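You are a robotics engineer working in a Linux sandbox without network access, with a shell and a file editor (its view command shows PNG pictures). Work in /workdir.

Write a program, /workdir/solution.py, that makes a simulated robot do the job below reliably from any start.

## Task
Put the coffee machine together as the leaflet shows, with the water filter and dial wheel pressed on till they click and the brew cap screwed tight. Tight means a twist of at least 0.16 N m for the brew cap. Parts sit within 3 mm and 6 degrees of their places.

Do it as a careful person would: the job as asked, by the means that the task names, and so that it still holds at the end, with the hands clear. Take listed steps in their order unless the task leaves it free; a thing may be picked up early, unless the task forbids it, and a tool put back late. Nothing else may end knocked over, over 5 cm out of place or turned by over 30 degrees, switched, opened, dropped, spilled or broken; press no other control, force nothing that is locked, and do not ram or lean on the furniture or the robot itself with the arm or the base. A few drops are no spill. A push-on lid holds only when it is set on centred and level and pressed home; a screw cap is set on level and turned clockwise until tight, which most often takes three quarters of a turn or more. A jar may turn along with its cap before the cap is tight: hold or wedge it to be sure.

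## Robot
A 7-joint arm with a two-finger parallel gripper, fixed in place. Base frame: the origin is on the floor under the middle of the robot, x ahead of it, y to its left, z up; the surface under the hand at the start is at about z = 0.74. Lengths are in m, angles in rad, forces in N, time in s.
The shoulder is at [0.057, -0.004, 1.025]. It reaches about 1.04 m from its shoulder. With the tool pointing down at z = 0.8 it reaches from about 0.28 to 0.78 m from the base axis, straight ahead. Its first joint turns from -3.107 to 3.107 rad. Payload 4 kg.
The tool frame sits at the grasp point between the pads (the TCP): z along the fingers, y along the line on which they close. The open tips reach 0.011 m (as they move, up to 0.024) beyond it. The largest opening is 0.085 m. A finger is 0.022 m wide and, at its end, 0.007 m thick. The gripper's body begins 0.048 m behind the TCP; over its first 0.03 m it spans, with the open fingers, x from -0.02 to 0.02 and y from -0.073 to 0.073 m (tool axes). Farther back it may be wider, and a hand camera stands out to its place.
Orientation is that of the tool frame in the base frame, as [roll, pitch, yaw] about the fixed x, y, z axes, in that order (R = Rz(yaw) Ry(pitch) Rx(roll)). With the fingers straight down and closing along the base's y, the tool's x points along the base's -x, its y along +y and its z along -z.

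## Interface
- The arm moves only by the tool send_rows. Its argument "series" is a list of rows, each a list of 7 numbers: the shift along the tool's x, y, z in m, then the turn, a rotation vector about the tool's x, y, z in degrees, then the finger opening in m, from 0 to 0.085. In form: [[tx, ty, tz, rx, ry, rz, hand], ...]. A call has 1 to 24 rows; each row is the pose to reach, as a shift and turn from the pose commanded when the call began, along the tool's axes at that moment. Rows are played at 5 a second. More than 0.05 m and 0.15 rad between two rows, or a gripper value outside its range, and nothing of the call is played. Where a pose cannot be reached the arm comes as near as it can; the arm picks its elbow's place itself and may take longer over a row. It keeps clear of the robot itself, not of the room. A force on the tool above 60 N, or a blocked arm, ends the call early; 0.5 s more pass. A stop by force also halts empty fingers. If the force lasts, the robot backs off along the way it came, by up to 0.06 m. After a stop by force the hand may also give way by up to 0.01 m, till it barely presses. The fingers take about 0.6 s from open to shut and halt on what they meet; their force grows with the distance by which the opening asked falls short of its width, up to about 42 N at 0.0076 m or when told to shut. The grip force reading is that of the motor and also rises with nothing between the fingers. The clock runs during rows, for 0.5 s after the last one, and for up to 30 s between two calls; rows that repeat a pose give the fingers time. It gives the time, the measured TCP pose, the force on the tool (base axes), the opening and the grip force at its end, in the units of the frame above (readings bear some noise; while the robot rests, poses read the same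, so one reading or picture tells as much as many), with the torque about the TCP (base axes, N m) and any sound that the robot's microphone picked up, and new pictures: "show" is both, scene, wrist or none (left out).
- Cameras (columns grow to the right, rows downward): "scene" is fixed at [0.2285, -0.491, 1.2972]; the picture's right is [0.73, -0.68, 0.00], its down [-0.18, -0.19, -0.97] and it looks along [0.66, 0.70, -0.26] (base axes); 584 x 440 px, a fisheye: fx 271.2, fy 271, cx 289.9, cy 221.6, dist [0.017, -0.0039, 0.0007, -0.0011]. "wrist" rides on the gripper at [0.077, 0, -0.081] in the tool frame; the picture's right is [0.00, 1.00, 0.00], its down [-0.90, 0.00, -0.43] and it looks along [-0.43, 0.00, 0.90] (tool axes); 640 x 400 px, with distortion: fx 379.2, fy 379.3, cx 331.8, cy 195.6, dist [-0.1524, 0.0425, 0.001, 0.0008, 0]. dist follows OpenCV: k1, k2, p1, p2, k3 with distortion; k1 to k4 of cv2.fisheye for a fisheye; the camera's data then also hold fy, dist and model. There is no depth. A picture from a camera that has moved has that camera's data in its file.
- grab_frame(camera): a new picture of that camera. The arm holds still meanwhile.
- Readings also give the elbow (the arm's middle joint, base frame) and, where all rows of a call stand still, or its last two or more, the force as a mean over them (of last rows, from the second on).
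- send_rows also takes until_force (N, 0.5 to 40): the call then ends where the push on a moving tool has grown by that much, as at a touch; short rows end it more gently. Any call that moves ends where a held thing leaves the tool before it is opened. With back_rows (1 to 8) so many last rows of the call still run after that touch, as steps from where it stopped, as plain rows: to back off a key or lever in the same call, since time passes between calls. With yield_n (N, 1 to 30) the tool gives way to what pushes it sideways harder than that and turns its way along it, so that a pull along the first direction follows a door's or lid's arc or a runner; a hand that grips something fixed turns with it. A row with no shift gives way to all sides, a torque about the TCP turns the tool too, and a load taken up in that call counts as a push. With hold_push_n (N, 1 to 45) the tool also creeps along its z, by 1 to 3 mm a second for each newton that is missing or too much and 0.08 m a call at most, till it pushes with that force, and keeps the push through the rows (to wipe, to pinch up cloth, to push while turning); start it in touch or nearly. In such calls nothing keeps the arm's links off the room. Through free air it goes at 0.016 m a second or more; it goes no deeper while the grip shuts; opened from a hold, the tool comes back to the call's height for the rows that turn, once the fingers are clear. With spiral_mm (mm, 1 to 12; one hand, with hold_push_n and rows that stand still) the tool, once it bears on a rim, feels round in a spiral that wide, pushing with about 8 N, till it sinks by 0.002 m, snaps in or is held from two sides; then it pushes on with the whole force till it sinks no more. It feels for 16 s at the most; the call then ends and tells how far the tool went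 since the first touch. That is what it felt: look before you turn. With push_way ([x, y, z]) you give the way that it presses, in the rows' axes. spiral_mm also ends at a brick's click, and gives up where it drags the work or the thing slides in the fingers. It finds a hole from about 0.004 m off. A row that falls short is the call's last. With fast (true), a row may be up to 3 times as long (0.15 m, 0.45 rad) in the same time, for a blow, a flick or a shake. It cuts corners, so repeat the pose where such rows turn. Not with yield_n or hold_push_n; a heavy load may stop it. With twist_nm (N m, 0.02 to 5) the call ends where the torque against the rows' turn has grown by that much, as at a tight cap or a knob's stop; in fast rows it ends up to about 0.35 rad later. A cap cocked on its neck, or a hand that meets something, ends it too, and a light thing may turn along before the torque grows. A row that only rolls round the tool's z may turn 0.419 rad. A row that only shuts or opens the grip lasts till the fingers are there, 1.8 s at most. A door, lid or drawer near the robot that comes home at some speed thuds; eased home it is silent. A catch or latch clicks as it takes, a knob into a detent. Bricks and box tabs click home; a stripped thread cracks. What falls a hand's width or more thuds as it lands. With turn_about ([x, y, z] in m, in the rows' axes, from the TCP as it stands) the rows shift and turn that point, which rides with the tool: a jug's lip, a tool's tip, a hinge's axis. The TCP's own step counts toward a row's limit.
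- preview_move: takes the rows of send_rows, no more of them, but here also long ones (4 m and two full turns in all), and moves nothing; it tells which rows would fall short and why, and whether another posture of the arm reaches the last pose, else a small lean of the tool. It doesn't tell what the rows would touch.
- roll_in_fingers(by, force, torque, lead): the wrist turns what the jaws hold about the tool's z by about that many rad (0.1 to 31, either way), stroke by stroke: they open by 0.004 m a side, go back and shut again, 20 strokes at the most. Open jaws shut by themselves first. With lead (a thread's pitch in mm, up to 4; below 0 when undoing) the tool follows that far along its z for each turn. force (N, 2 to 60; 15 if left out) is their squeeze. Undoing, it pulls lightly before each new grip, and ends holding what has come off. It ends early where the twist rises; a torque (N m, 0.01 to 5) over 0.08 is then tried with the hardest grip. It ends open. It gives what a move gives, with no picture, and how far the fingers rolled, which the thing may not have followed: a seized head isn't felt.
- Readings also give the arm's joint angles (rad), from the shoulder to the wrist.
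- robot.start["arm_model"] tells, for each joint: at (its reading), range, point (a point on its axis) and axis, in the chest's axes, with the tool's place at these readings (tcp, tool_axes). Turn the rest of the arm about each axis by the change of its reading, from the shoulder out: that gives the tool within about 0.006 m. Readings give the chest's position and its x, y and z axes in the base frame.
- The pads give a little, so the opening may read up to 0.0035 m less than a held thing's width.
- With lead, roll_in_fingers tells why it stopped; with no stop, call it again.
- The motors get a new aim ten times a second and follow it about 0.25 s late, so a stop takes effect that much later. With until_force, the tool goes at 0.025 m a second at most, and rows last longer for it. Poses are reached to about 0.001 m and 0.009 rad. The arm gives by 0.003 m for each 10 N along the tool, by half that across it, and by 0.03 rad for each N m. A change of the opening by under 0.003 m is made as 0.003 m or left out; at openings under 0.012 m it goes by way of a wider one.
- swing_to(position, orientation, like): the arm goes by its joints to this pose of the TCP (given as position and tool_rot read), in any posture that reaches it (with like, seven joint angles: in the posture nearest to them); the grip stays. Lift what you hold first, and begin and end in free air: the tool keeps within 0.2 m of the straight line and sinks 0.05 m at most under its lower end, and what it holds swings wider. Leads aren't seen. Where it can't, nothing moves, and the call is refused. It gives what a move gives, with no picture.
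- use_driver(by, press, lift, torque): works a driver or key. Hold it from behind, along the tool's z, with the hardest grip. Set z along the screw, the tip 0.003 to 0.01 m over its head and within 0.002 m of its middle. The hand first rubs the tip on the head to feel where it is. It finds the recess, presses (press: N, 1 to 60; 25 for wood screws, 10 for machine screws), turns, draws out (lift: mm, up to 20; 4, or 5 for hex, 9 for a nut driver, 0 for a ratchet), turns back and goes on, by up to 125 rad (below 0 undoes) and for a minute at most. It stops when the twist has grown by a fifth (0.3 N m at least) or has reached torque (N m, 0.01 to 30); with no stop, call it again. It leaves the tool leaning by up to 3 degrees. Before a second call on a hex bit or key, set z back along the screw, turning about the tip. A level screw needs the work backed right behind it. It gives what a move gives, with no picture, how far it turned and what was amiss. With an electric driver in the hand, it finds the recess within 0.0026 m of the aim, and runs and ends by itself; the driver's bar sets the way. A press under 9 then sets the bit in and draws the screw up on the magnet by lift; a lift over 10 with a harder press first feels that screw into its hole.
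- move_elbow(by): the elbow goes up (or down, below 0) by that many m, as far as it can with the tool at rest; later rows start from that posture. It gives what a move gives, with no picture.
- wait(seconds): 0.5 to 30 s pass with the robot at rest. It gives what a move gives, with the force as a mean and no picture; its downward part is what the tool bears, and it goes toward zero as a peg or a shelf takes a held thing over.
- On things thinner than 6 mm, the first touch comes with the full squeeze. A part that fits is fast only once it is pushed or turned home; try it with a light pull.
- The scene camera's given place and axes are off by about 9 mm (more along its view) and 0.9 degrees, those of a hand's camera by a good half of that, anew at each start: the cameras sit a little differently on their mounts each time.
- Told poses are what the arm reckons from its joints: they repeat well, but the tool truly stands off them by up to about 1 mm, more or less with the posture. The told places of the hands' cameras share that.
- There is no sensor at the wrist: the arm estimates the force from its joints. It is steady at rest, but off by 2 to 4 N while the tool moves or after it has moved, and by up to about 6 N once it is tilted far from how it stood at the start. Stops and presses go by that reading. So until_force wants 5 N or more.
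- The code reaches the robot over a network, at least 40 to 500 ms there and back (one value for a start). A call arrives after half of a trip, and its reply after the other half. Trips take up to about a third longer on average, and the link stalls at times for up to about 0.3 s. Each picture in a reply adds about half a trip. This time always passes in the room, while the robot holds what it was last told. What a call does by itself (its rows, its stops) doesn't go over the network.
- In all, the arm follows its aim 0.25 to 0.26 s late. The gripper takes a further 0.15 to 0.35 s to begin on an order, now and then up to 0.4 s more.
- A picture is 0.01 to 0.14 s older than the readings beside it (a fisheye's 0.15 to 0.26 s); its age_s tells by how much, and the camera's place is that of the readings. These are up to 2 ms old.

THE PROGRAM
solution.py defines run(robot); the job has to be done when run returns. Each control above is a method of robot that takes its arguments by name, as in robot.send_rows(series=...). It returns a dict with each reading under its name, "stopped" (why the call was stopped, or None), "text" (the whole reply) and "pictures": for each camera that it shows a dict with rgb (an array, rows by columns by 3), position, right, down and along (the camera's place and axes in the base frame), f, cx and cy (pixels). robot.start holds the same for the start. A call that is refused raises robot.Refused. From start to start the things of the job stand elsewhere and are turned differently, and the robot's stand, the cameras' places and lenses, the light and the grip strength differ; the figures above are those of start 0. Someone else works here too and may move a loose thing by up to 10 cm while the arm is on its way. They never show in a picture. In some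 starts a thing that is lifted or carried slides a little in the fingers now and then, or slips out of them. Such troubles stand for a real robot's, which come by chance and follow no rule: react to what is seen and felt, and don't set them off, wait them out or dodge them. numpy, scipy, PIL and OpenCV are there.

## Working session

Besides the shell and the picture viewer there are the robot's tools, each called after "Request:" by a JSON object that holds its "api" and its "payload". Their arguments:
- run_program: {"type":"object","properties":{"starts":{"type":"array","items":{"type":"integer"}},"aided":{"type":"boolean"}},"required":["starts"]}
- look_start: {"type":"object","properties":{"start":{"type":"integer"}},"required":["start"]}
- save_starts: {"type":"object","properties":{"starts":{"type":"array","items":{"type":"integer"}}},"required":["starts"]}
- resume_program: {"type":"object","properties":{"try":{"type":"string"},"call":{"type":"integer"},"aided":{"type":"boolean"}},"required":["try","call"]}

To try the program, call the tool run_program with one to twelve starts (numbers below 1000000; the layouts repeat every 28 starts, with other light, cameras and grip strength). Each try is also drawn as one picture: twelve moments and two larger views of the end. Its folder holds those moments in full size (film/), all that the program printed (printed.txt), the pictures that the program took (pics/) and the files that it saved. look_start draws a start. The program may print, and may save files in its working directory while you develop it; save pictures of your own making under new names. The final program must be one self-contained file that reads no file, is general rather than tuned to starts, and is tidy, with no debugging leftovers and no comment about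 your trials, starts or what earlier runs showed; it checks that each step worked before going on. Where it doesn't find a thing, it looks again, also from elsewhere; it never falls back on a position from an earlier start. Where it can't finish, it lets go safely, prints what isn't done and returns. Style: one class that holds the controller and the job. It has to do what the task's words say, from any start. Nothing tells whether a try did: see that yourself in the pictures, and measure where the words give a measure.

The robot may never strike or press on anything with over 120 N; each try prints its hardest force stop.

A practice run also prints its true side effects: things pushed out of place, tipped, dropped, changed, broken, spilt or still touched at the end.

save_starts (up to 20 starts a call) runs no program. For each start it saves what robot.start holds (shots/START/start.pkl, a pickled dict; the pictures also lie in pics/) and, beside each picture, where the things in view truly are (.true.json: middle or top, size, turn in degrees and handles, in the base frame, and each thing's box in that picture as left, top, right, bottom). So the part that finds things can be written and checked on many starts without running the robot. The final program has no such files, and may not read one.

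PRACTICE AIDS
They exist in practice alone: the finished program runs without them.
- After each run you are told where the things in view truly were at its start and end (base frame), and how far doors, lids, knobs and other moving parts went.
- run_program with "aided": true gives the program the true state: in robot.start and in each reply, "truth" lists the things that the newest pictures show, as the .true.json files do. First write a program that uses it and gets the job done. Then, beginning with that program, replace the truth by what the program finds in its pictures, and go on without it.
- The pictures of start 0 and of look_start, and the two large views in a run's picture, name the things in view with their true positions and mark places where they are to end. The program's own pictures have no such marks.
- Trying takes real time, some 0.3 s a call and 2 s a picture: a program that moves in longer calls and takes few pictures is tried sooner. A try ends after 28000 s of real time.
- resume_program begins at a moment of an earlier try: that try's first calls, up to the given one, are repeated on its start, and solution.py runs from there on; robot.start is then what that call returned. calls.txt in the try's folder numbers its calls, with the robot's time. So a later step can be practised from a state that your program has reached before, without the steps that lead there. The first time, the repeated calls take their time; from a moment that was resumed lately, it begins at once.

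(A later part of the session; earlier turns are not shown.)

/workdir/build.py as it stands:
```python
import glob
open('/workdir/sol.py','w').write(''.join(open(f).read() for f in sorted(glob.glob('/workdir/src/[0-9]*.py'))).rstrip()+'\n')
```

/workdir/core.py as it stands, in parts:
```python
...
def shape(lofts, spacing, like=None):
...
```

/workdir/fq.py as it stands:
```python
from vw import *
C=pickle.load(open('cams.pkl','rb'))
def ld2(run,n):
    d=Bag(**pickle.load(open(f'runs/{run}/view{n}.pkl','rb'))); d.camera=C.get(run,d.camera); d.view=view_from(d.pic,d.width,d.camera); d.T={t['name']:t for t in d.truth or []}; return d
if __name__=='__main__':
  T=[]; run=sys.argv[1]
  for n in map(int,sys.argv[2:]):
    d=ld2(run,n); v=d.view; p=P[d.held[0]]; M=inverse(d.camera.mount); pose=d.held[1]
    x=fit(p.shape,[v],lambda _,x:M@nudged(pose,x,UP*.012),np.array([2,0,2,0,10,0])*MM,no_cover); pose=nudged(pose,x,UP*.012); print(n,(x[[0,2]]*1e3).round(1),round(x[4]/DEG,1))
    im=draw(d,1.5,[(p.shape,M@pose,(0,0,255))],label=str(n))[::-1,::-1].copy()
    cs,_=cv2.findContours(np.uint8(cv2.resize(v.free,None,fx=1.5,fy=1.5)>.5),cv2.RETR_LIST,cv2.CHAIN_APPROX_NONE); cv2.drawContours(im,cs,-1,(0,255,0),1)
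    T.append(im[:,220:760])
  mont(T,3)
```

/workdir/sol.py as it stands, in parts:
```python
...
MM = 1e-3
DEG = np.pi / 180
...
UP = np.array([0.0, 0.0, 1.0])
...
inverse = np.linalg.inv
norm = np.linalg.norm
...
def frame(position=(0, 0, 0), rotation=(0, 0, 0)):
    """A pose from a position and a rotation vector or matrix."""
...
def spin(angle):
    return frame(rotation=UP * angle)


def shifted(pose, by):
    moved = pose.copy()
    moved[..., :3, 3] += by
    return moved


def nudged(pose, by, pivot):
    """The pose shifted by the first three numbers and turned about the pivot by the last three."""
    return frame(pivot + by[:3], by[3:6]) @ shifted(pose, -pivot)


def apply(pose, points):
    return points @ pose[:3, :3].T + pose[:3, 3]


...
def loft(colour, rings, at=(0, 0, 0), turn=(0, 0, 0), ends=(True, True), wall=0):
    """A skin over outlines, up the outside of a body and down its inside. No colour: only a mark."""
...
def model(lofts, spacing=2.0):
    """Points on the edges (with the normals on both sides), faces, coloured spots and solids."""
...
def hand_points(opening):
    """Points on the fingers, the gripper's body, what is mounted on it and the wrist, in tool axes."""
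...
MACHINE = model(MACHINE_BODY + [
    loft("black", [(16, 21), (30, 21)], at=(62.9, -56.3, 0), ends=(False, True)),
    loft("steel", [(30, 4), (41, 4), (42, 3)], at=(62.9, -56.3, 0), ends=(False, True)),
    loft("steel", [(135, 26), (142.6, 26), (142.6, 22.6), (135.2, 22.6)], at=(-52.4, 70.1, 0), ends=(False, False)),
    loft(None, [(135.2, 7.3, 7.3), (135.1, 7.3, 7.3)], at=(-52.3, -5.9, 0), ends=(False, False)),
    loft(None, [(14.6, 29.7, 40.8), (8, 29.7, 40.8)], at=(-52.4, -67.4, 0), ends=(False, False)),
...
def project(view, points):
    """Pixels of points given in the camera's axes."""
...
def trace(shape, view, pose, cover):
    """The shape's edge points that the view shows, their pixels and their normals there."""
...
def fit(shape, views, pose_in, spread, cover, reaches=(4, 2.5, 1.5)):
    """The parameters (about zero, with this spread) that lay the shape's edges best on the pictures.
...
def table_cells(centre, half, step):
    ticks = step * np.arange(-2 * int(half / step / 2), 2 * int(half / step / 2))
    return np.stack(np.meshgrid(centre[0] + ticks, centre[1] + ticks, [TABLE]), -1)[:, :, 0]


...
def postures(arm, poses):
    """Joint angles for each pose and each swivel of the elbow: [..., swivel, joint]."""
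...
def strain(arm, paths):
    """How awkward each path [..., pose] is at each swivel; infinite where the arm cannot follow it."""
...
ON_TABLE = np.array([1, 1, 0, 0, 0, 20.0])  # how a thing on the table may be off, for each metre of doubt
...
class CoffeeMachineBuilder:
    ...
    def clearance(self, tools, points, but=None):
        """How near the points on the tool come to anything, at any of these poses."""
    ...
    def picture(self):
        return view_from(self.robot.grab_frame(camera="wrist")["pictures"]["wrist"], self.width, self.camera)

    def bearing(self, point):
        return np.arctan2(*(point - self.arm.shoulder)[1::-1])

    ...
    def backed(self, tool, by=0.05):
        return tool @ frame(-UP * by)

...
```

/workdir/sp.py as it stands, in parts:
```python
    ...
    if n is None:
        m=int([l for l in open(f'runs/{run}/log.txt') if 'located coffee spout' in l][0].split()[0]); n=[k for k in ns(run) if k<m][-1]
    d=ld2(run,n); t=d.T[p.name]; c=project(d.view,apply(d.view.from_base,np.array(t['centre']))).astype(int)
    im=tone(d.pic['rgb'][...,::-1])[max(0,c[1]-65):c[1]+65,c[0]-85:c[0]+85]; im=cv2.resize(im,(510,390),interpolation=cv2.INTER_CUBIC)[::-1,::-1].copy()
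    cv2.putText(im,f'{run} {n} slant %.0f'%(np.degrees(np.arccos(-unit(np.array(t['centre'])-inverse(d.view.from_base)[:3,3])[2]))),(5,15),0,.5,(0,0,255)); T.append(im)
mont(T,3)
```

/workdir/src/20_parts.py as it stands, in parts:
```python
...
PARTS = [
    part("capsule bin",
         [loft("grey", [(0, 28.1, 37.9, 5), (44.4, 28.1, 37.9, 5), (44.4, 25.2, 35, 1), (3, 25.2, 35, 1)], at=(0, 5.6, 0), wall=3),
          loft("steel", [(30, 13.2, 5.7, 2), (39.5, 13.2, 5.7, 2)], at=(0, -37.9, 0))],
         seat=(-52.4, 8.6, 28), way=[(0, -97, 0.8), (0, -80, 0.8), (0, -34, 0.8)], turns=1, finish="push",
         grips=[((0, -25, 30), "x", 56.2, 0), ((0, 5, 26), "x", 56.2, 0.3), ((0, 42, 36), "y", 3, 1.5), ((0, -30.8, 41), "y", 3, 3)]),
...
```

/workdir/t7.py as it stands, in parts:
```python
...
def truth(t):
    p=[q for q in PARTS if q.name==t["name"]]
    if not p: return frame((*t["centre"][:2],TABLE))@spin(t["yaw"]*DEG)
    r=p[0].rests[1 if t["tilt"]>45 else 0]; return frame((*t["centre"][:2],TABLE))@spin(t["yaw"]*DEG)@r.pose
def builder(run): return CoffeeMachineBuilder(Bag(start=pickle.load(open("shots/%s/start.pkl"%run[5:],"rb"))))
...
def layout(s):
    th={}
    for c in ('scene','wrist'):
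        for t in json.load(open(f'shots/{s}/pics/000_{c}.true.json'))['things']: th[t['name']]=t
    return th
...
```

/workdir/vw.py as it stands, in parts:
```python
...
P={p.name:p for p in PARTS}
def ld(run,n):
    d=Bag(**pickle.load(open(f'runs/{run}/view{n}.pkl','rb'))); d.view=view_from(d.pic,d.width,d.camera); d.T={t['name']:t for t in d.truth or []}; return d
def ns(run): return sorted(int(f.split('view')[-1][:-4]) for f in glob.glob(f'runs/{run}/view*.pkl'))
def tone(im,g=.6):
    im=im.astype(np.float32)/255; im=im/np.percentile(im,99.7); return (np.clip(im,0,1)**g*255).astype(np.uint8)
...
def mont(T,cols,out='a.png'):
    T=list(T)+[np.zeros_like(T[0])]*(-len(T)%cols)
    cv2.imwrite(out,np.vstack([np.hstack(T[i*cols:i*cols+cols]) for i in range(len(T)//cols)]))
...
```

Request:
{"api": "run_program", "payload": {"starts": [1,5,9,10], "aided": true}}

```text
start 1: the program ran to its end; ended at 1148 s after 594 calls; force stops 0; side effects: none; picture: runs/015_start1/film.png
truly, at the start (base frame, m): coffee machine middle [0.497, -0.137, 0.811], turned -90.0 degrees; capsule bin middle [0.369, 0.041, 0.762], turned 167.0 degrees; drip cup middle [0.644, 0.321, 0.756], turned -122.0 degrees; drip grid middle [0.632, 0.043, 0.747], turned 81.0 degrees; water tank middle [0.521, -0.513, 0.797], turned 17.0 degrees; tank lid middle [0.751, -0.289, 0.752], turned -9.0 degrees; brew chamber middle [0.479, 0.336, 0.764], turned -34.0 degrees; coffee spout middle [0.515, -0.382, 0.756], turned -78.0 degrees; water filter middle [0.646, -0.386, 0.758], turned -62.0 degrees; brew cap middle [0.398, 0.184, 0.766], turned -107.0 degrees; dial wheel middle [0.34, -0.311, 0.749], turned -142.0 degrees
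truly, at the end (base frame, m): coffee machine middle [0.497, -0.137, 0.811], turned -90.0 degrees; capsule bin middle [0.506, -0.085, 0.79], turned -90.0 degrees; drip cup middle [0.644, 0.321, 0.756], turned -122.0 degrees; water tank middle [0.521, -0.513, 0.797], turned 17.0 degrees; tank lid middle [0.751, -0.289, 0.752], turned -9.0 degrees; brew chamber middle [0.479, 0.336, 0.764], turned -34.0 degrees; coffee spout middle [0.515, -0.382, 0.756], turned -78.0 degrees; water filter middle [0.646, -0.386, 0.758], turned -62.0 degrees; brew cap middle [0.398, 0.184, 0.766], turned -107.0 degrees; dial wheel middle [0.34, -0.311, 0.749], turned -142.0 degrees; leaflet middle [0.815, 0.043, 0.873], turned -88.0 degrees
capsule bin: it is not at its seat
capsule bin: no grasp is free
capsule bin: no grasp is free
capsule bin: no grasp is free
capsule bin: it was not found
capsule bin: it was not found
capsule bin: it was not found
capsule bin: it was not found
capsule bin: it was not found
capsule bin: it was not found
capsule bin: it was not found
capsule bin: it was not found
Not done: capsule bin, drip cup, drip grid, dial wheel, water tank, water filter, tank lid, brew chamber, coffee capsule, brew cap, coffee spout.

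start 5: the program ran to its end; ended at 1107 s after 404 calls; force stops 0; side effects: none; picture: runs/015_start5/film.png
truly, at the start (base frame, m): coffee machine middle [0.447, -0.087, 0.811], turned -90.0 degrees; capsule bin middle [0.313, 0.179, 0.762], turned 59.0 degrees; drip cup middle [0.443, 0.098, 0.756], turned 27.0 degrees; drip grid middle [0.387, 0.352, 0.747], turned 93.0 degrees; water tank middle [0.343, -0.296, 0.797], turned 41.0 degrees; tank lid middle [0.416, -0.477, 0.752], turned -117.0 degrees; brew chamber middle [0.441, 0.223, 0.764], turned -179.0 degrees; coffee capsule middle [0.571, 0.259, 0.755], turned -133.0 degrees; coffee spout middle [0.587, -0.357, 0.756], turned -68.0 degrees; water filter middle [0.557, -0.261, 0.758], turned 44.0 degrees; brew cap middle [0.586, 0.159, 0.766], turned -22.0 degrees; dial wheel middle [0.307, -0.383, 0.749], turned -29.0 degrees
truly, at the end (base frame, m): coffee machine middle [0.447, -0.087, 0.811], turned -90.0 degrees; capsule bin middle [0.456, -0.036, 0.79], turned -90.0 degrees; drip cup middle [0.443, 0.098, 0.756], turned 27.0 degrees; water tank middle [0.343, -0.296, 0.797], turned 41.0 degrees; tank lid middle [0.393, -0.57, 0.752], turned -118.0 degrees; brew chamber middle [0.441, 0.223, 0.764], turned -179.0 degrees; coffee capsule middle [0.571, 0.259, 0.755], turned -133.0 degrees; coffee spout middle [0.587, -0.357, 0.756], turned -68.0 degrees; water filter middle [0.557, -0.261, 0.758], turned 44.0 degrees; brew cap middle [0.586, 0.159, 0.766], turned -22.0 degrees; dial wheel middle [0.307, -0.383, 0.749], turned -29.0 degrees
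capsule bin: it is not at its seat
capsule bin: it is no longer where it was
capsule bin: it is no longer where it was
capsule bin: it is no longer where it was
capsule bin: it is no longer where it was
capsule bin: it is no longer where it was
capsule bin: it is no longer where it was
capsule bin: it is no longer where it was
capsule bin: it is no longer where it was
capsule bin: the fingers missed it
capsule bin: no grasp is free
capsule bin: it is no longer where it was
Not done: capsule bin, drip cup, drip grid, dial wheel, water tank, water filter, tank lid, brew chamber, coffee capsule, brew cap, coffee spout.

start 9: the program ran to its end; ended at 1259 s after 635 calls; force stops 0; side effects: none; picture: runs/015_start9/film.png
truly, at the start (base frame, m): coffee machine middle [0.537, 0.051, 0.811], turned -97.0 degrees; capsule bin middle [0.424, 0.442, 0.762], turned 126.0 degrees; drip cup middle [0.378, 0.253, 0.756], turned 153.0 degrees; drip grid middle [0.548, 0.322, 0.747], turned -20.0 degrees; water tank middle [0.689, -0.173, 0.797], turned -114.0 degrees; tank lid middle [0.499, -0.188, 0.752], turned -71.0 degrees; brew chamber middle [0.329, 0.404, 0.764], turned -178.0 degrees; coffee capsule middle [0.585, 0.231, 0.755], turned 142.0 degrees; coffee spout middle [0.33, -0.155, 0.756], turned 146.0 degrees; water filter middle [0.622, -0.301, 0.758], turned -161.0 degrees; brew cap middle [0.543, 0.485, 0.766], turned 76.0 degrees; dial wheel middle [0.468, -0.311, 0.749], turned 179.0 degrees
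truly, at the end (base frame, m): coffee machine middle [0.537, 0.051, 0.811], turned -97.0 degrees; capsule bin middle [0.552, 0.102, 0.79], turned -97.0 degrees; drip cup middle [0.378, 0.253, 0.756], turned 153.0 degrees; drip grid middle [0.548, 0.322, 0.747], turned -20.0 degrees; water tank middle [0.689, -0.173, 0.797], turned -114.0 degrees; tank lid middle [0.499, -0.188, 0.752], turned -71.0 degrees; brew chamber middle [0.329, 0.404, 0.764], turned -178.0 degrees; coffee capsule middle [0.585, 0.231, 0.755], turned 142.0 degrees; coffee spout middle [0.33, -0.155, 0.756], turned 146.0 degrees; water filter middle [0.622, -0.301, 0.758], turned -161.0 degrees; brew cap middle [0.543, 0.485, 0.766], turned 76.0 degrees; dial wheel middle [0.468, -0.311, 0.749], turned 179.0 degrees
capsule bin: it has slid in the fingers
capsule bin: it is not at its seat
capsule bin: it was not found
capsule bin: it was not found
capsule bin: it was not found
capsule bin: it was not found
capsule bin: it was not found
capsule bin: it was not found
capsule bin: it was not found
capsule bin: it was not found
capsule bin: it was not found
capsule bin: it was not found
Not done: capsule bin, drip cup, drip grid, dial wheel, water tank, water filter, tank lid, brew chamber, coffee capsule, brew cap, coffee spout.

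start 10: the program ran to its end; ended at 1143 s after 547 calls; force stops 0; side effects: none; picture: runs/015_start10/film.png
truly, at the start (base frame, m): coffee machine middle [0.379, 0.365, 0.811], turned -46.0 degrees; capsule bin middle [0.356, 0.631, 0.762], turned -73.0 degrees; drip cup middle [0.239, 0.58, 0.756], turned -171.0 degrees; drip grid middle [0.457, 0.556, 0.747], turned 162.0 degrees; water tank middle [0.603, 0.429, 0.797], turned 69.0 degrees; tank lid middle [0.537, 0.259, 0.752], turned 162.0 degrees; brew chamber middle [0.006, 0.754, 0.764], turned -40.0 degrees; coffee capsule middle [0.128, 0.713, 0.755], turned 135.0 degrees; coffee spout middle [0.726, 0.183, 0.756], turned -16.0 degrees; water filter middle [0.622, 0.176, 0.758], turned -140.0 degrees; brew cap middle [0.186, 0.472, 0.766], turned -122.0 degrees; dial wheel middle [0.536, 0.132, 0.749], turned -122.0 degrees
truly, at the end (base frame, m): coffee machine middle [0.379, 0.365, 0.811], turned -47.0 degrees; drip grid middle [0.293, 0.355, 0.78], turned -46.0 degrees; water tank middle [0.472, 0.371, 0.804], turned 134.0 degrees; tank lid middle [0.471, 0.371, 0.868], turned -47.0 degrees; coffee spout middle [0.319, 0.38, 0.874], turned -47.0 degrees; water filter middle [0.472, 0.371, 0.801], turned -135.0 degrees; brew cap middle [0.394, 0.451, 0.901], turned 144.0 degrees; dial wheel middle [0.382, 0.281, 0.78], turned -80.0 degrees
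brew cap: it has slid in the fingers
brew cap: it slipped out of the fingers
brew cap: it has slid in the fingers
brew cap: it has slid in the fingers
The coffee machine is put together.
```

```bash
cd /workdir; cat o0.txt | cut -c1-200; grep -h "check capsule bin" -B3 runs/015*/log.txt | grep -v "^--" | sed 's/  */ /g' | cut -c1-150; cat > ck.py <<'E'
from vw import *
T=[]
for run in sys.argv[2:]:
    l=[l for l in open(f'runs/{run}/log.txt') if 'check '+sys.argv[1] in l][0]; m=int(l.split()[0]); k=int(l.split('calls')[1].split()[0])
    for n in [n for n in ns(run) if m-k<n<=m]:
        d=ld(run,n); p=P[sys.argv[1]]; v=d.view; pose=v.from_base@d.machine@p.seat; c=project(v,apply(pose,p.middle)).astype(int)
        im=cv2.resize(tone(d.pic['rgb'][...,::-1]),None,fx=2,fy=2,interpolation=cv2.INTER_CUBIC)
        for q in trace(p.shape,v,pose,apply(v.from_base@d.machine,MACHINE.faces))[1]: cv2.circle(im,tuple(((q+.5)*2-.5).round().astype(int)),1,(0,255,0),-1)
        im=np.pad(im,((200,200),(200,200),(0,0)))[2*c[1]:2*c[1]+400,2*c[0]:2*c[0]+400][::-1,::-1].copy(); cv2.putText(im,f'{run} {n}',(5,15),0,.5,(0,255,255)); T.append(im)
mont(T,4)
E
OMP_NUM_THREADS=1 python3 ck.py "capsule bin" 015_start1 015_start5 015_start9 015_start10
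```

```text
24 49s 
26 35s water filter FAIL
25 51s 
27 47s 
 68 152 advance short -0.7 off [0.7 0.1 0.3] F [-2.7 0.9 0.9]
 74 167 machine seen [-0.3 -0.2 -0.6][-0.1 0.2 0.2] e0.77 n680 
 78 175 machine seen [0.7 0.1 0.2][-0.1 -0.1 0.1] e0.76 n611 
 78 175 check capsule bin [-1.0 -1.9 -0.5] [-5.2 -0.1 -0.2] e0.54 c0.50 n103 calls9 False TRUE c[-52 9 50] exp[-52 9 50] ft[28 73] yaw0 tilt0
 62 135 letgo at [-0.1 -34.0 0.9][-0.2 0.0 -0.1] F [-1.2 -1.9 -0.7]
 69 148 advance short -0.4 off [0.3 0.4 -0.5] F [-0.4 -1.1 1.0]
 75 164 machine seen [-0.2 -0.8 0.6][0.0 -0.1 -0.1] e0.74 n761 
 75 164 check capsule bin [1.2 0.7 1.0] [-1.1 0.1 1.0] e0.30 c0.40 n55 calls5 True TRUE c[-52 9 50] exp[-52 9 50] ft[28 73] yaw-1 tilt0
 65 143 advance short -1.0 off [1.0 0.1 -0.5] F [0.0 0.2 1.2]
 71 155 machine seen [-0.1 0.0 0.1][0.1 0.0 -0.1] e0.76 n539 
 75 162 machine seen [1.0 -0.1 0.4][0.0 -0.1 0.0] e0.70 n614 
 75 162 check capsule bin [2.5 3.7 -0.1] [5.6 -0.0 -0.0] e0.00 c0.50 n0 calls9 False TRUE c[-51 9 50] exp[-52 9 50] ft[28 73] yaw0 tilt0
 103 226 advance short -0.2 off [0.3 0.7 -0.2] F [-3.4 -0.7 1.1]
 109 239 machine seen [0.1 0.1 -0.7][-0.1 0.2 0.1] e0.74 n751 
 113 251 machine seen [0.9 0.3 0.2][-0.1 -0.0 0.1] e0.75 n608 
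 113 251 check capsule bin [-1.2 -1.3 -1.8] [-5.8 -0.4 -0.3] e0.53 c0.62 n84 calls9 False TRUE c[-52 9 50] exp[-52 9 50] ft[28 73] yaw0 tilt0
```

View /workdir/a.png

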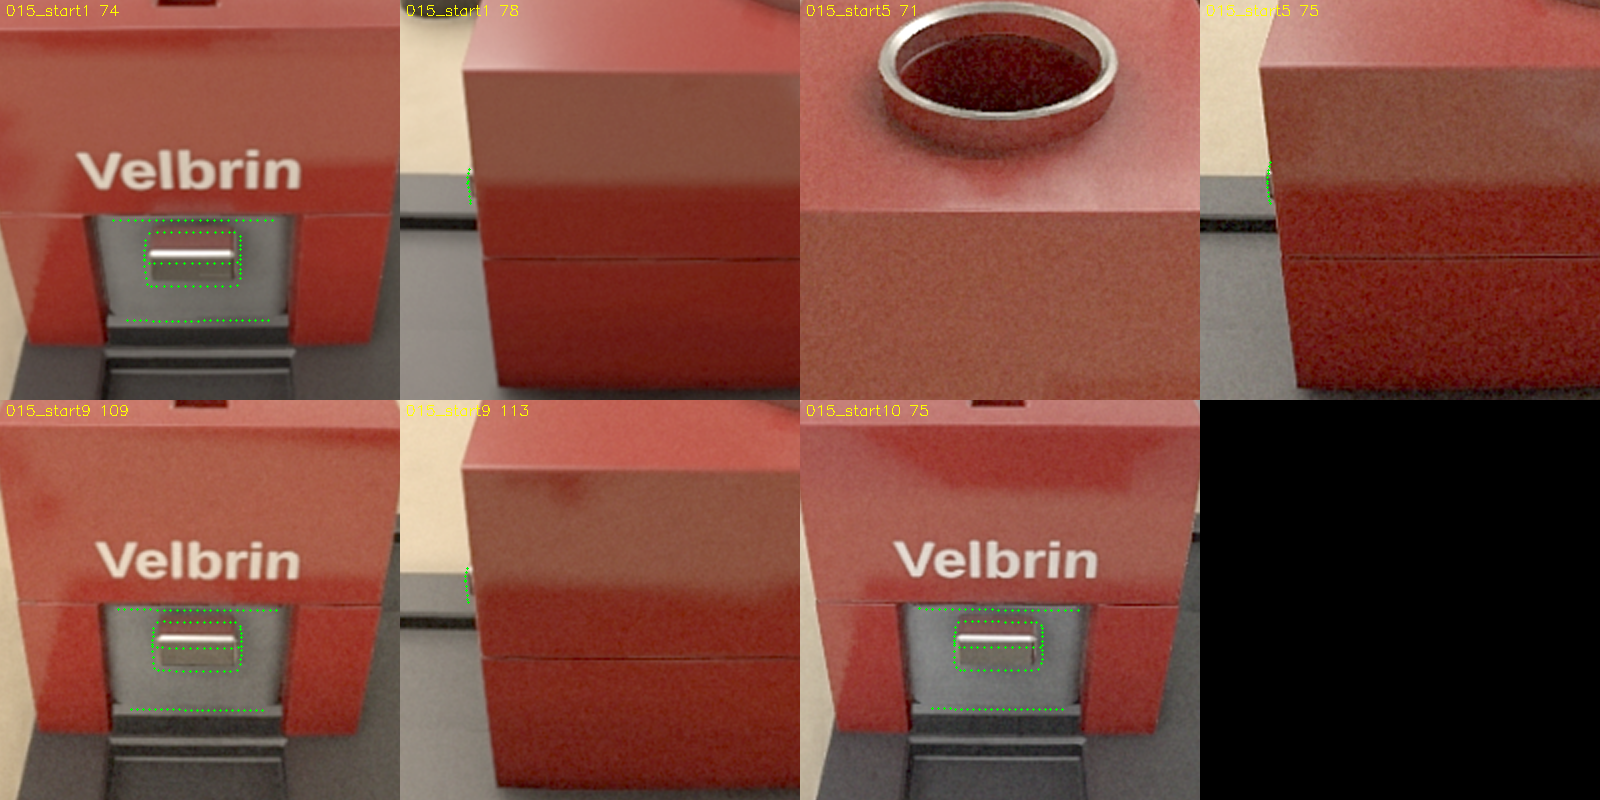

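```bash
cd /workdir; cat > hn.py <<'E'
from vw import *
p=P['capsule bin']; V=[]
for run,n in(('015_start1',74),('015_start9',109),('015_start10',75)):
    d=ld(run,n); v=d.view; x=fit(MACHINE,[v],lambda v,x:v.from_base@nudged(d.machine,x,d.machine[:3,3]),np.array([2,2,.7,2,2,6])*MM,no_cover)
    V.append((v,v.from_base@nudged(d.machine,x,d.machine[:3,3])@p.seat))
body=model([loft("grey", [(0, 28.1, 37.9, 5), (44.4, 28.1, 37.9, 5), (44.4, 25.2, 35, 1), (3, 25.2, 35, 1)], at=(0, 5.6, 0), wall=3)])
for run in('015_start1','015_start9','015_start10','015_start5'):
    for n in ns(run)[14:26]:
        d=ld(run,n)
        if d.held and d.held[0]==p.name: V.append((d.view,inverse(d.camera.mount)@d.held[1])); break
        if d.who=='look' and p.name in d.places:
            M=d.places[p.name]; x=fit(body,[d.view],lambda v,x:v.from_base@nudged(M,x,M[:3,3]),1.5*MM*ON_TABLE,no_cover); M=d.view.from_base@nudged(M,x,M[:3,3])
            if norm(M[:3,3])<.33 and inverse(M)[1,3]<.02: V.append((d.view,M))
T=[]
h=model([loft("steel", eval(sys.argv[1]), at=(0, -37.9, 0))],1)
for v,M in V[:12]:
    c=project(v,apply(M,np.array([0,-.038,.035]))); sc=int(round(norm(M[:3,3])*26))+1; A=np.array([[sc,0,200-sc*c[0]],[0,sc,150-sc*c[1]]])
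    im=cv2.warpAffine(tone(v.picture['rgb'][...,::-1]),A,(400,300),flags=cv2.INTER_CUBIC)
    for q in trace(h,v,M,apply(M,body.faces))[1]: cv2.circle(im,tuple((A@(*q,1)).round().astype(int)),1,(0,255,0),-1)
    T.append(im[::-1,::-1])
mont(T,4)
E
OMP_NUM_THREADS=1 python3 hn.py "[(32, 12, 5.7, 1.5), (41.5, 12, 5.7, 1.5)]"
```

```text
(no output)
```

View /workdir/a.png

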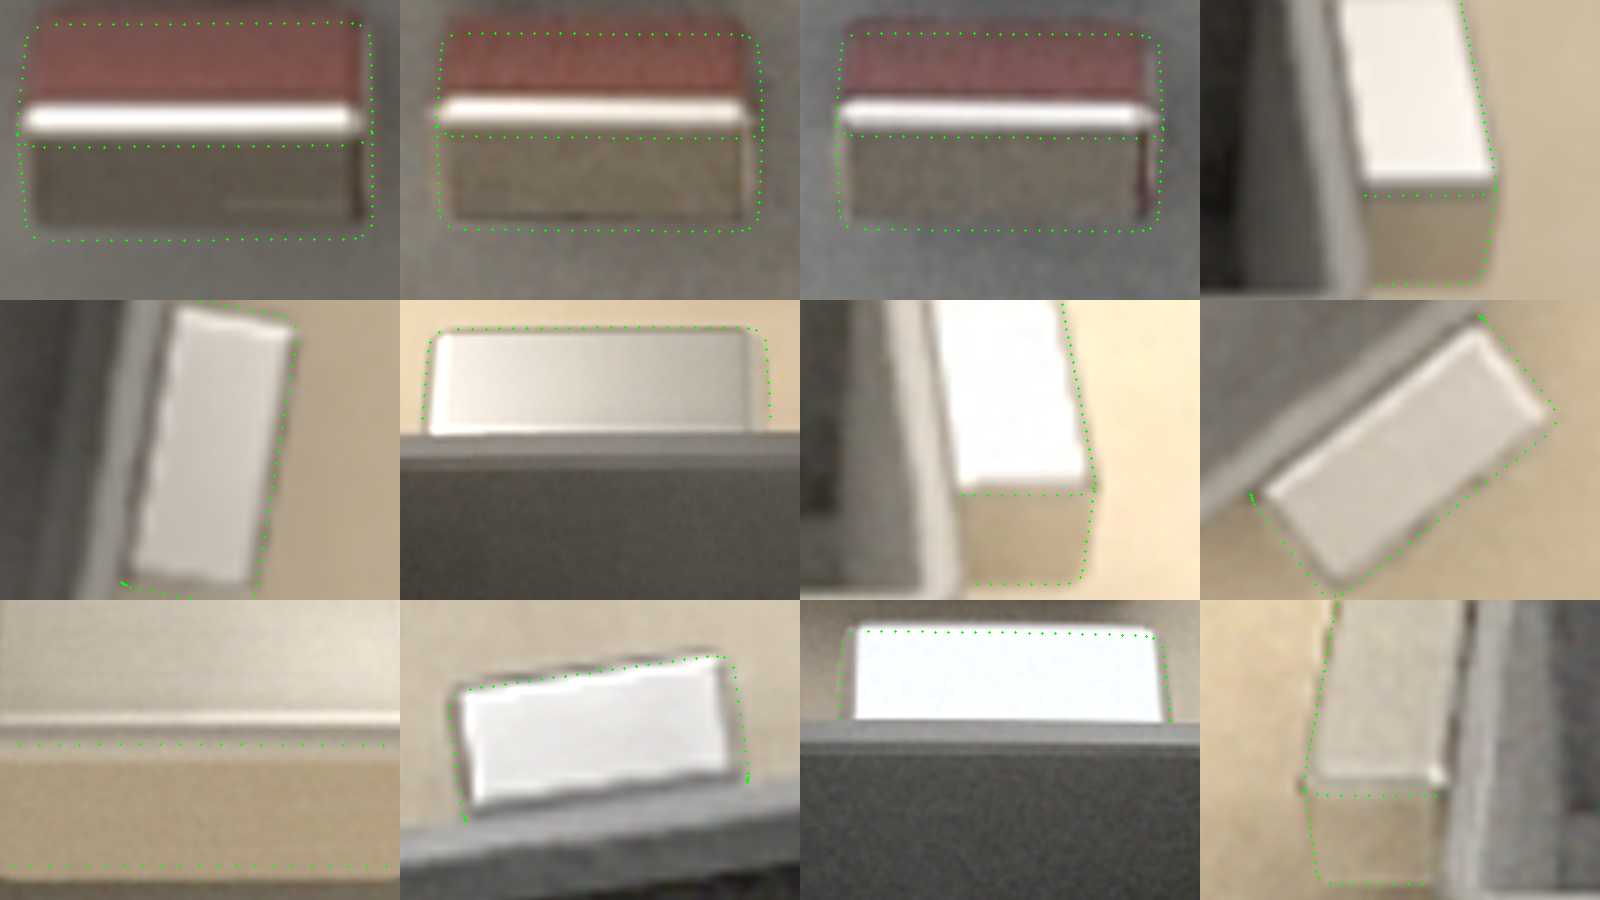

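```bash
cd /workdir; grep -E "check|load|TROUBLE|NOROAD|SEARCH|REFUSED|roll|located brew cap|inspect" runs/015_start10/log.txt | sed 's/  */ /g; s/TRUE.*//' | cut -c1-135; grep -h "machine seen" runs/015_start10/log.txt | grep -o " e0.*" | tr -d '\n'; grep -c NOROAD runs/015*/log.txt
```

```text
 58 126 load same [-0.5 0.4] t-0.1 e0.58>0.67 err[-0.1 0.4 -0.1] yaw0.5 tilt0
 62 135 load same [0.0 0.0] t0.0 e0.00>0.00 err[-0.7 -0.1 0.1] yaw-0.4 tilt0
 75 164 check capsule bin [1.2 0.7 1.0] [-1.1 0.1 1.0] e0.30 c0.40 n55 calls5 True 
 97 207 NOROAD would fall short: row 14, 15, 16, 17, 18, 19 (row 14: joint 6, 7 at its end (1 is at the shoulder); short by 0.001 m and
 101 228 load same [0.2 -0.2] t-0.0 e0.55>0.56 err[-0.3 -0.0 0.1] yaw-0.4 tilt0
 105 234 load same [0.3 -0.3] t0.1 e0.48>0.49 err[0.3 0.3 -0.1] yaw-0.4 tilt0
 109 241 check drip cup [0.0 -0.2 0.0] [-0.2 -0.2 -0.1] e0.58 c0.93 n405 calls2 True 
 134 288 load same [1.5 -1.7] t1.1 e0.89>0.94 err[0.6 2.0 -0.6] yaw0.8 tilt0
 140 297 load same [1.2 -1.3] t0.9 e0.90>0.93 err[1.4 1.9 0.3] yaw0.7 tilt0
 149 311 check drip grid [0.1 -0.7 0.2] [0.4 -0.3 -0.1] e0.90 c0.41 n1684 calls7 True 
 167 343 load same [0.3 -0.2] t0.1 e0.55>0.55 err[0.2 0.2 0.0] tilt1
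 171 348 load same [0.2 -0.4] t-0.4 e0.60>0.60 err[0.9 -0.2 0.3] tilt0
 179 362 check dial wheel [0.2 -0.2 0.6] [-0.1 -0.8 -0.1] e0.65 c0.68 n134 calls2 True 
 199 407 load same [-0.2 0.3] t-0.2 e0.56>0.56 err[0.7 -1.2 -0.1] yaw0.4 tilt0
 205 415 load same [-0.3 -0.2] t-0.4 e0.58>0.56 err[0.5 -0.9 -0.3] yaw0.6 tilt0
 209 420 check water tank [-0.4 0.2 0.1] [0.5 -0.0 0.1] e0.72 c0.71 n547 calls2 True 
 229 462 load same [0.8 -0.8] t-0.0 e0.65>0.65 err[-0.7 1.3 -0.4] tilt0
 252 506 load same [0.1 -0.4] t-0.3 e0.64>0.65 err[-1.1 -0.2 -0.3] tilt0
 255 514 load same [1.2 -2.1] t1.4 e0.37>0.37 err[-0.6 0.4 -0.6] tilt0
 265 535 check water filter [0.4 0.1 0.6] [-0.1 0.0 0.1] e0.49 c0.53 n473 calls6 True 
 287 575 NOROAD would fall short: row 19, 20, 21, 22, 23, 24 (row 19: joint 6, 7 at its end (1 is at the shoulder); short by 0.003 m an
 291 591 load same [0.0 -0.1] t0.0 e0.63>0.63 err[-0.5 1.2 -0.1] yaw0.3 tilt0
 297 598 load same [0.0 -0.2] t-0.1 e0.63>0.63 err[-1.0 0.3 -0.4] yaw-0.2 tilt0
 301 604 check tank lid [0.7 -0.8 0.7] [0.3 0.4 -0.0] e0.78 c0.97 n288 calls2 True 
 304 611 REFUSED swing_to it found no way there; nothing moved {'position': [-0.073, 0.7, 0.965], 'like': [1.956, 1.062, 0.0, 0.475, 0.
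 323 656 load same [0.5 -0.6] t-0.3 e0.66>0.65 err[-2.0 -0.8 -1.5] tilt1
 329 682 load same [-0.1 -1.2] t-1.5 e0.63>0.63 err[-0.8 0.4 -1.3] tilt0
 333 688 check brew chamber [0.3 -0.6 1.5] [-0.6 0.2 0.0] e0.70 c0.77 n235 calls2 True 
 358 739 load same [0.5 -0.7] t-0.3 e0.65>0.65 err[-1.1 -0.8 0.2] tilt0
 364 747 load same [0.1 -0.4] t-0.6 e0.60>0.60 err[-1.3 -0.2 -0.6] tilt0
 368 753 check coffee capsule [1.0 0.1 1.5] [0.4 -0.1 0.0] e0.64 c0.56 n83 calls2 True 
 376 766 located brew cap [185 472 740] err[-0.7 -0.4 0.0] tilt0 e0.70 c0.94
 393 796 load SLID [-0.0 3.7] t0.4 e0.19>0.63 err[-0.6 0.3 -0.2] tilt1
 393 796 !! TROUBLE it has slid in the fingers in insert < fit_part < fit_part
 396 803 !! TROUBLE it slipped out of the fingers in take < follow < move
 403 819 SEARCH near [262 493 798] [263.9 490.3 740.0][0.0 0.0 -0.1] [0.264, 0.491, 0.766] 0
 412 838 REFUSED swing_to it found no way there; nothing moved {'position': [0.245, 0.428, 0.995], 'like': [1.891, 0.346, 0.968, 1.813,
 416 847 located brew cap [263 490 740] err[-0.8 -1.2 0.0] tilt0 e0.71 c0.88
 432 885 load same [0.8 -0.2] t0.3 e0.67>0.70 err[-0.2 0.6 -0.0] tilt0
 438 894 load SLID [1.2 -0.4] t0.4 e0.52>0.62 err[0.3 0.4 0.8] tilt0
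 440 897 load same [0.3 -0.2] t0.2 e0.67>0.65 err[0.8 0.4 0.2] tilt0
 440 897 !! TROUBLE it has slid in the fingers in insert < fit_part < fit_part
 444 904 load same [-0.7 0.2] t-0.7 e0.60>0.70 err[-0.5 1.2 0.1] tilt1
 456 925 located brew cap [230 528 740] err[-1.1 -0.8 0.0] tilt0 e0.69 c0.93
 473 956 load SLID [1.6 -1.5] t0.7 e0.50>0.63 err[0.1 0.7 1.1] tilt1
 473 956 !! TROUBLE it has slid in the fingers in insert < fit_part < fit_part
 477 965 load same [0.5 -0.3] t0.5 e0.65>0.60 err[-0.6 0.1 2.0] tilt1
 489 986 located brew cap [230 530 740] err[-0.6 -0.3 0.0] tilt0 e0.67 c0.93
 503 1012 load same [1.1 -0.6] t1.0 e0.63>0.62 err[0.2 -0.1 0.4] tilt0
 506 1017 load same [-0.0 0.0] t0.3 e0.63>0.63 err[-0.2 0.1 0.7] tilt0
 507 1063 > roll_in_fingers stopped=the twist at the wrist rose to the torque asked for {'fingers rolled': 9.233, 'strokes': 5} F [0.9,
 508 1075 > roll_in_fingers stopped=the twist at the wrist rose to the torque asked for {'fingers rolled': 0.035, 'strokes': 2} F [-2.9
 512 1080 check brew cap [0.2 -0.1 0.2] [0.3 0.3 0.2] e0.75 c0.10 n267 calls2 True 
 536 1127 load same [0.0 0.3] t0.3 e0.68>0.67 err[-1.3 -0.0 -0.1] yaw0.5 tilt0
 542 1136 load same [0.1 0.5] t0.6 e0.60>0.58 err[-1.1 -0.1 -0.4] yaw0.5 tilt0
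 546 1141 check coffee spout [-0.2 -0.3 0.8] [2.0 -0.1 -0.0] e0.66 c0.80 n219 calls2 True 
 e0.67 n146  e0.74 n761  e0.75 n172  e0.67 n454  e0.79 n231  e0.73 n445  e0.72 n1055  e0.68 n264  e0.78 n325  e0.49 n333  e0.57 n394  e0.65 n786  e0.50 n694  e0.63 n671  e0.56 n425  e0.66 n522  e0.71 n515  e0.75 n415  e0.71 n564  e0.73 n628  e0.73 n491  e0.75 n447  e0.70 n554  e0.74 n224  e0.79 n240 runs/015_start1/log.txt:0
runs/015_start10/log.txt:2
runs/015_start5/log.txt:0
runs/015_start9/log.txt:1
```

```bash
cd /workdir; python3 - <<'E'
p='src/20_parts.py'; s=open(p).read()
s=s.replace("[(30, 13.2, 5.7, 2), (39.5, 13.2, 5.7, 2)]","[(32, 11.8, 5.7, 1.5), (41.6, 11.8, 5.7, 1.5)]").replace("seat=(-52.4, 8.6, 28), way=[(0, -97, 0.8), (0, -80, 0.8), (0, -34, 0.8)]","seat=(-52.4, 9.3, 28), way=[(0, -98, 0.8), (0, -81, 0.8), (0, -34, 0.8)]")
open(p,'w').write(s)
E
python3 build.py; cat > t8.py <<'E'
from t7 import *
s=int(sys.argv[1]); name=sys.argv[2]
T=layout(s); B=builder('start%d'%s); B.machine=truth(T['coffee machine'])
cells=table_cells(B.arm.shoulder+(.3,0,0),1,.005); a=B.bearing(B.machine[:3,3]); a=0 if a<.45 else np.pi/4
d=cells@np.array([np.cos(a),np.sin(a),0]); e=cells@np.array([-np.sin(a),np.cos(a),0])
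B.ground=Bag(cells=cells,inside=np.float32(np.minimum(np.minimum(d-.28,.75-d),.55-abs(e))),hill=np.zeros(cells.shape[:2],np.float32))
k=[p.name for p in PARTS].index(name); p=PARTS[k]; B.seated=PARTS[:k]
B.places={q.name:truth(T[q.name]) for q in PARTS[k:] if q.name in T}
print('shoulder',B.arm.shoulder.round(3),'machine',T['coffee machine']['centre'],T['coffee machine']['yaw'])
for n,M in B.places.items():
    c=apply(M,[q for q in PARTS if q.name==n][0].middle); print(n,c.round(3),'r%.3f'%norm((c-B.arm.shoulder)[:2]),'in machine',(apply(inverse(B.machine),c)*1e3).round(),T[n]['yaw'])
pose=B.places[name]; R=[]
for g in p.grasps:
    for tw in p.twins:
        t=pose@tw@g.pose
        if -t[2,2]<np.cos(62*DEG): continue
        path=[shifted(t,UP*.03),t,B.backed(t,.025),B.backed(t)]
        R.append((B.clearance(path,hand_points(g.wide),p)*1e3,B.clearance(path,hand_points(round(g.width+.008,4)),p)*1e3,strain(B.arm,np.array(path)).min(),np.degrees(np.arccos(-t[2,2])),g.width*1e3,norm(t[:3,3]-B.arm.hand*t[:3,2]-B.arm.shoulder),postures(B.arm,t)[0,3]))
R=np.array(R); np.set_printoptions(suppress=True)
F=R[np.isfinite(R[:,2])]; print('reachable, best gap'); print(F[np.argsort(-F[:,1])[:4]].round(2))
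F=R[R[:,1]>1]; print('free, nearest'); print(F[np.argsort(F[:,5])[:4]].round(3))
E
OMP_NUM_THREADS=1 python3 t8.py 18 "coffee capsule"; OMP_NUM_THREADS=1 python3 t8.py 26 "water filter"
```

```text
shoulder [0.06  0.    1.025] machine [0.411, 0.37, 0.811] -45.0
coffee capsule [0.502 0.498 0.755] r0.666 in machine [-26. 155.  15.] 117.0
brew cap [0.214 0.305 0.766] r0.342 in machine [ -93. -185.   26.] 61.0
coffee spout [0.672 0.462 0.756] r0.767 in machine [120. 250.  16.] -125.0
reachable, best gap
[[-2.37 -2.58  0.31 10.   32.    0.71  0.57]
 [-2.89 -3.04  0.27 10.   32.    0.7   0.58]
 [-3.4  -3.51  0.24 10.   32.    0.7   0.59]
 [-3.92 -3.97  0.21 10.   32.    0.7   0.6 ]]
free, nearest
[[ 1.472  1.775    inf 20.    32.     0.741  0.   ]
 [ 2.488  3.043    inf 20.    32.     0.742  0.   ]
 [ 3.505  3.959    inf 20.    32.     0.744  0.   ]
 [ 1.501  3.576    inf 20.    32.     0.757  0.   ]]
shoulder [ 0.06  -0.     1.025] machine [0.446, 0.393, 0.811] -43.0
water filter [0.563 0.518 0.758] r0.722 in machine [  0. 171.  18.] -34.0
tank lid [0.624 0.187 0.753] r0.594 in machine [271. -29.  13.] 27.0
brew chamber [0.116 0.509 0.764] r0.512 in machine [-320. -140.   24.] 148.0
coffee capsule [0.294 0.707 0.755] r0.745 in machine [-325.  126.   15.] -92.0
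brew cap [0.205 0.578 0.766] r0.596 in machine [-302.  -29.   26.] -161.0
coffee spout [0.645 0.33  0.756] r0.672 in machine [189.  90.  16.] -98.0
reachable, best gap
[[ 0.02  0.08  0.65 52.24 13.8   0.72  0.41]
 [-2.43  0.02  0.62 52.24 13.8   0.72  0.41]
 [-2.43  0.02  0.62 52.24 13.8   0.72  0.41]
 [-0.3  -0.3   0.65 52.24 13.8   0.72  0.41]]
free, nearest
[[ 7.16   6.249    inf  0.    13.8    0.732  0.175]
 [ 7.16   6.249    inf  0.    13.8    0.732  0.175]
 [ 8.264  8.264    inf  0.    13.8    0.733  0.165]
 [ 8.264  8.264    inf  0.    13.8    0.733  0.165]]
```

```bash
cd /workdir; cat > gm.py <<'E'
from fq import *
from scipy.optimize import least_squares
name='drip grid'; p=P[name]
def build(a):
    return model([loft("steel", [(a[6], a[0], a[1], 4), (a[2], a[0], a[1], 4)])]+[loft(None, [(a[2]+.1, a[3], a[4]), (a[2], a[3], a[4])], at=(0, a[5]*(k-3.5), 0), ends=(False, False)) for k in range(8)])
V=[]
for run in ['011_start0','011_start1','011_start2','011_start5','011_start6','011_start7','015_start10']:
    L=open(f'runs/{run}/log.txt').read().splitlines(); a=[int(l.split()[0]) for l in L if 'STATE drip grid' in l][0]; b=[int(l.split()[0]) for l in L if 'STATE dial' in l][0]
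    for n in ns(run):
        if a<n<b:
            d=ld2(run,n)
            if d.held and d.who=='pick': V.append((run,d,'held',d.view.tool@d.held[1]))
            elif not d.held and d.who in('look','pick') and name in d.T and d.T[name]['centre'][2]<.75: V.append((run,d,d.who,frame((*d.T[name]['centre'][:2],TABLE))@spin(d.T[name]['yaw']*DEG)))
for a in ([28.8,39.8,14,19,1.4,8,6],):
    m=build(a); R={}
    for run,d,who,M in V:
        M=M.copy(); M[2,3]=TABLE
        x=fit(m,[d.view],lambda v,x:v.from_base@nudged(M,x,M[:3,3]),np.array([2,2,4,0,0,20])*MM,no_cover)
        R.setdefault(who,[]).append(x[2]*1e3)
    print(a,{k:np.round(v,1).tolist() for k,v in R.items()})
T=[]
for run,d,who,M in [v for v in V if v[2]!='held'][:21:4]:
    x=fit(p.shape,[d.view],lambda v,x:v.from_base@nudged(M,x,M[:3,3]),2*MM*ON_TABLE,no_cover); M=d.view.from_base@nudged(M,x,M[:3,3]); v=d.view
    c=project(v,apply(M,p.middle)); sc=norm(M[:3,3])*14; A=np.array([[sc,0,260-sc*c[0]],[0,sc,260-sc*c[1]]])
    im=cv2.warpAffine(tone(v.picture['rgb'][...,::-1],1),A,(520,520),flags=cv2.INTER_CUBIC)
    for q in trace(p.shape,v,M,NO_FACES)[1]: cv2.circle(im,tuple((A@(*q,1)).round().astype(int)),1,(0,0,255),-1)
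    T.append(im[::-1,::-1])
mont(T,3)
E
OMP_NUM_THREADS=1 python3 gm.py
```

```text
[28.8, 39.8, 14, 19, 1.4, 8, 6] {'look': [-0.1, -1.6, 0.9, -2.0, -0.6, -1.1, 1.4, 0.4, 1.3, -1.2, 1.1, -0.4, 1.2, 1.0], 'pick': [0.8, 0.9, 1.4, 1.3, 0.4, 1.5, 1.9], 'held': [1.2, 1.0, 1.5, 1.7, 1.3, 1.7, 2.5]}
```

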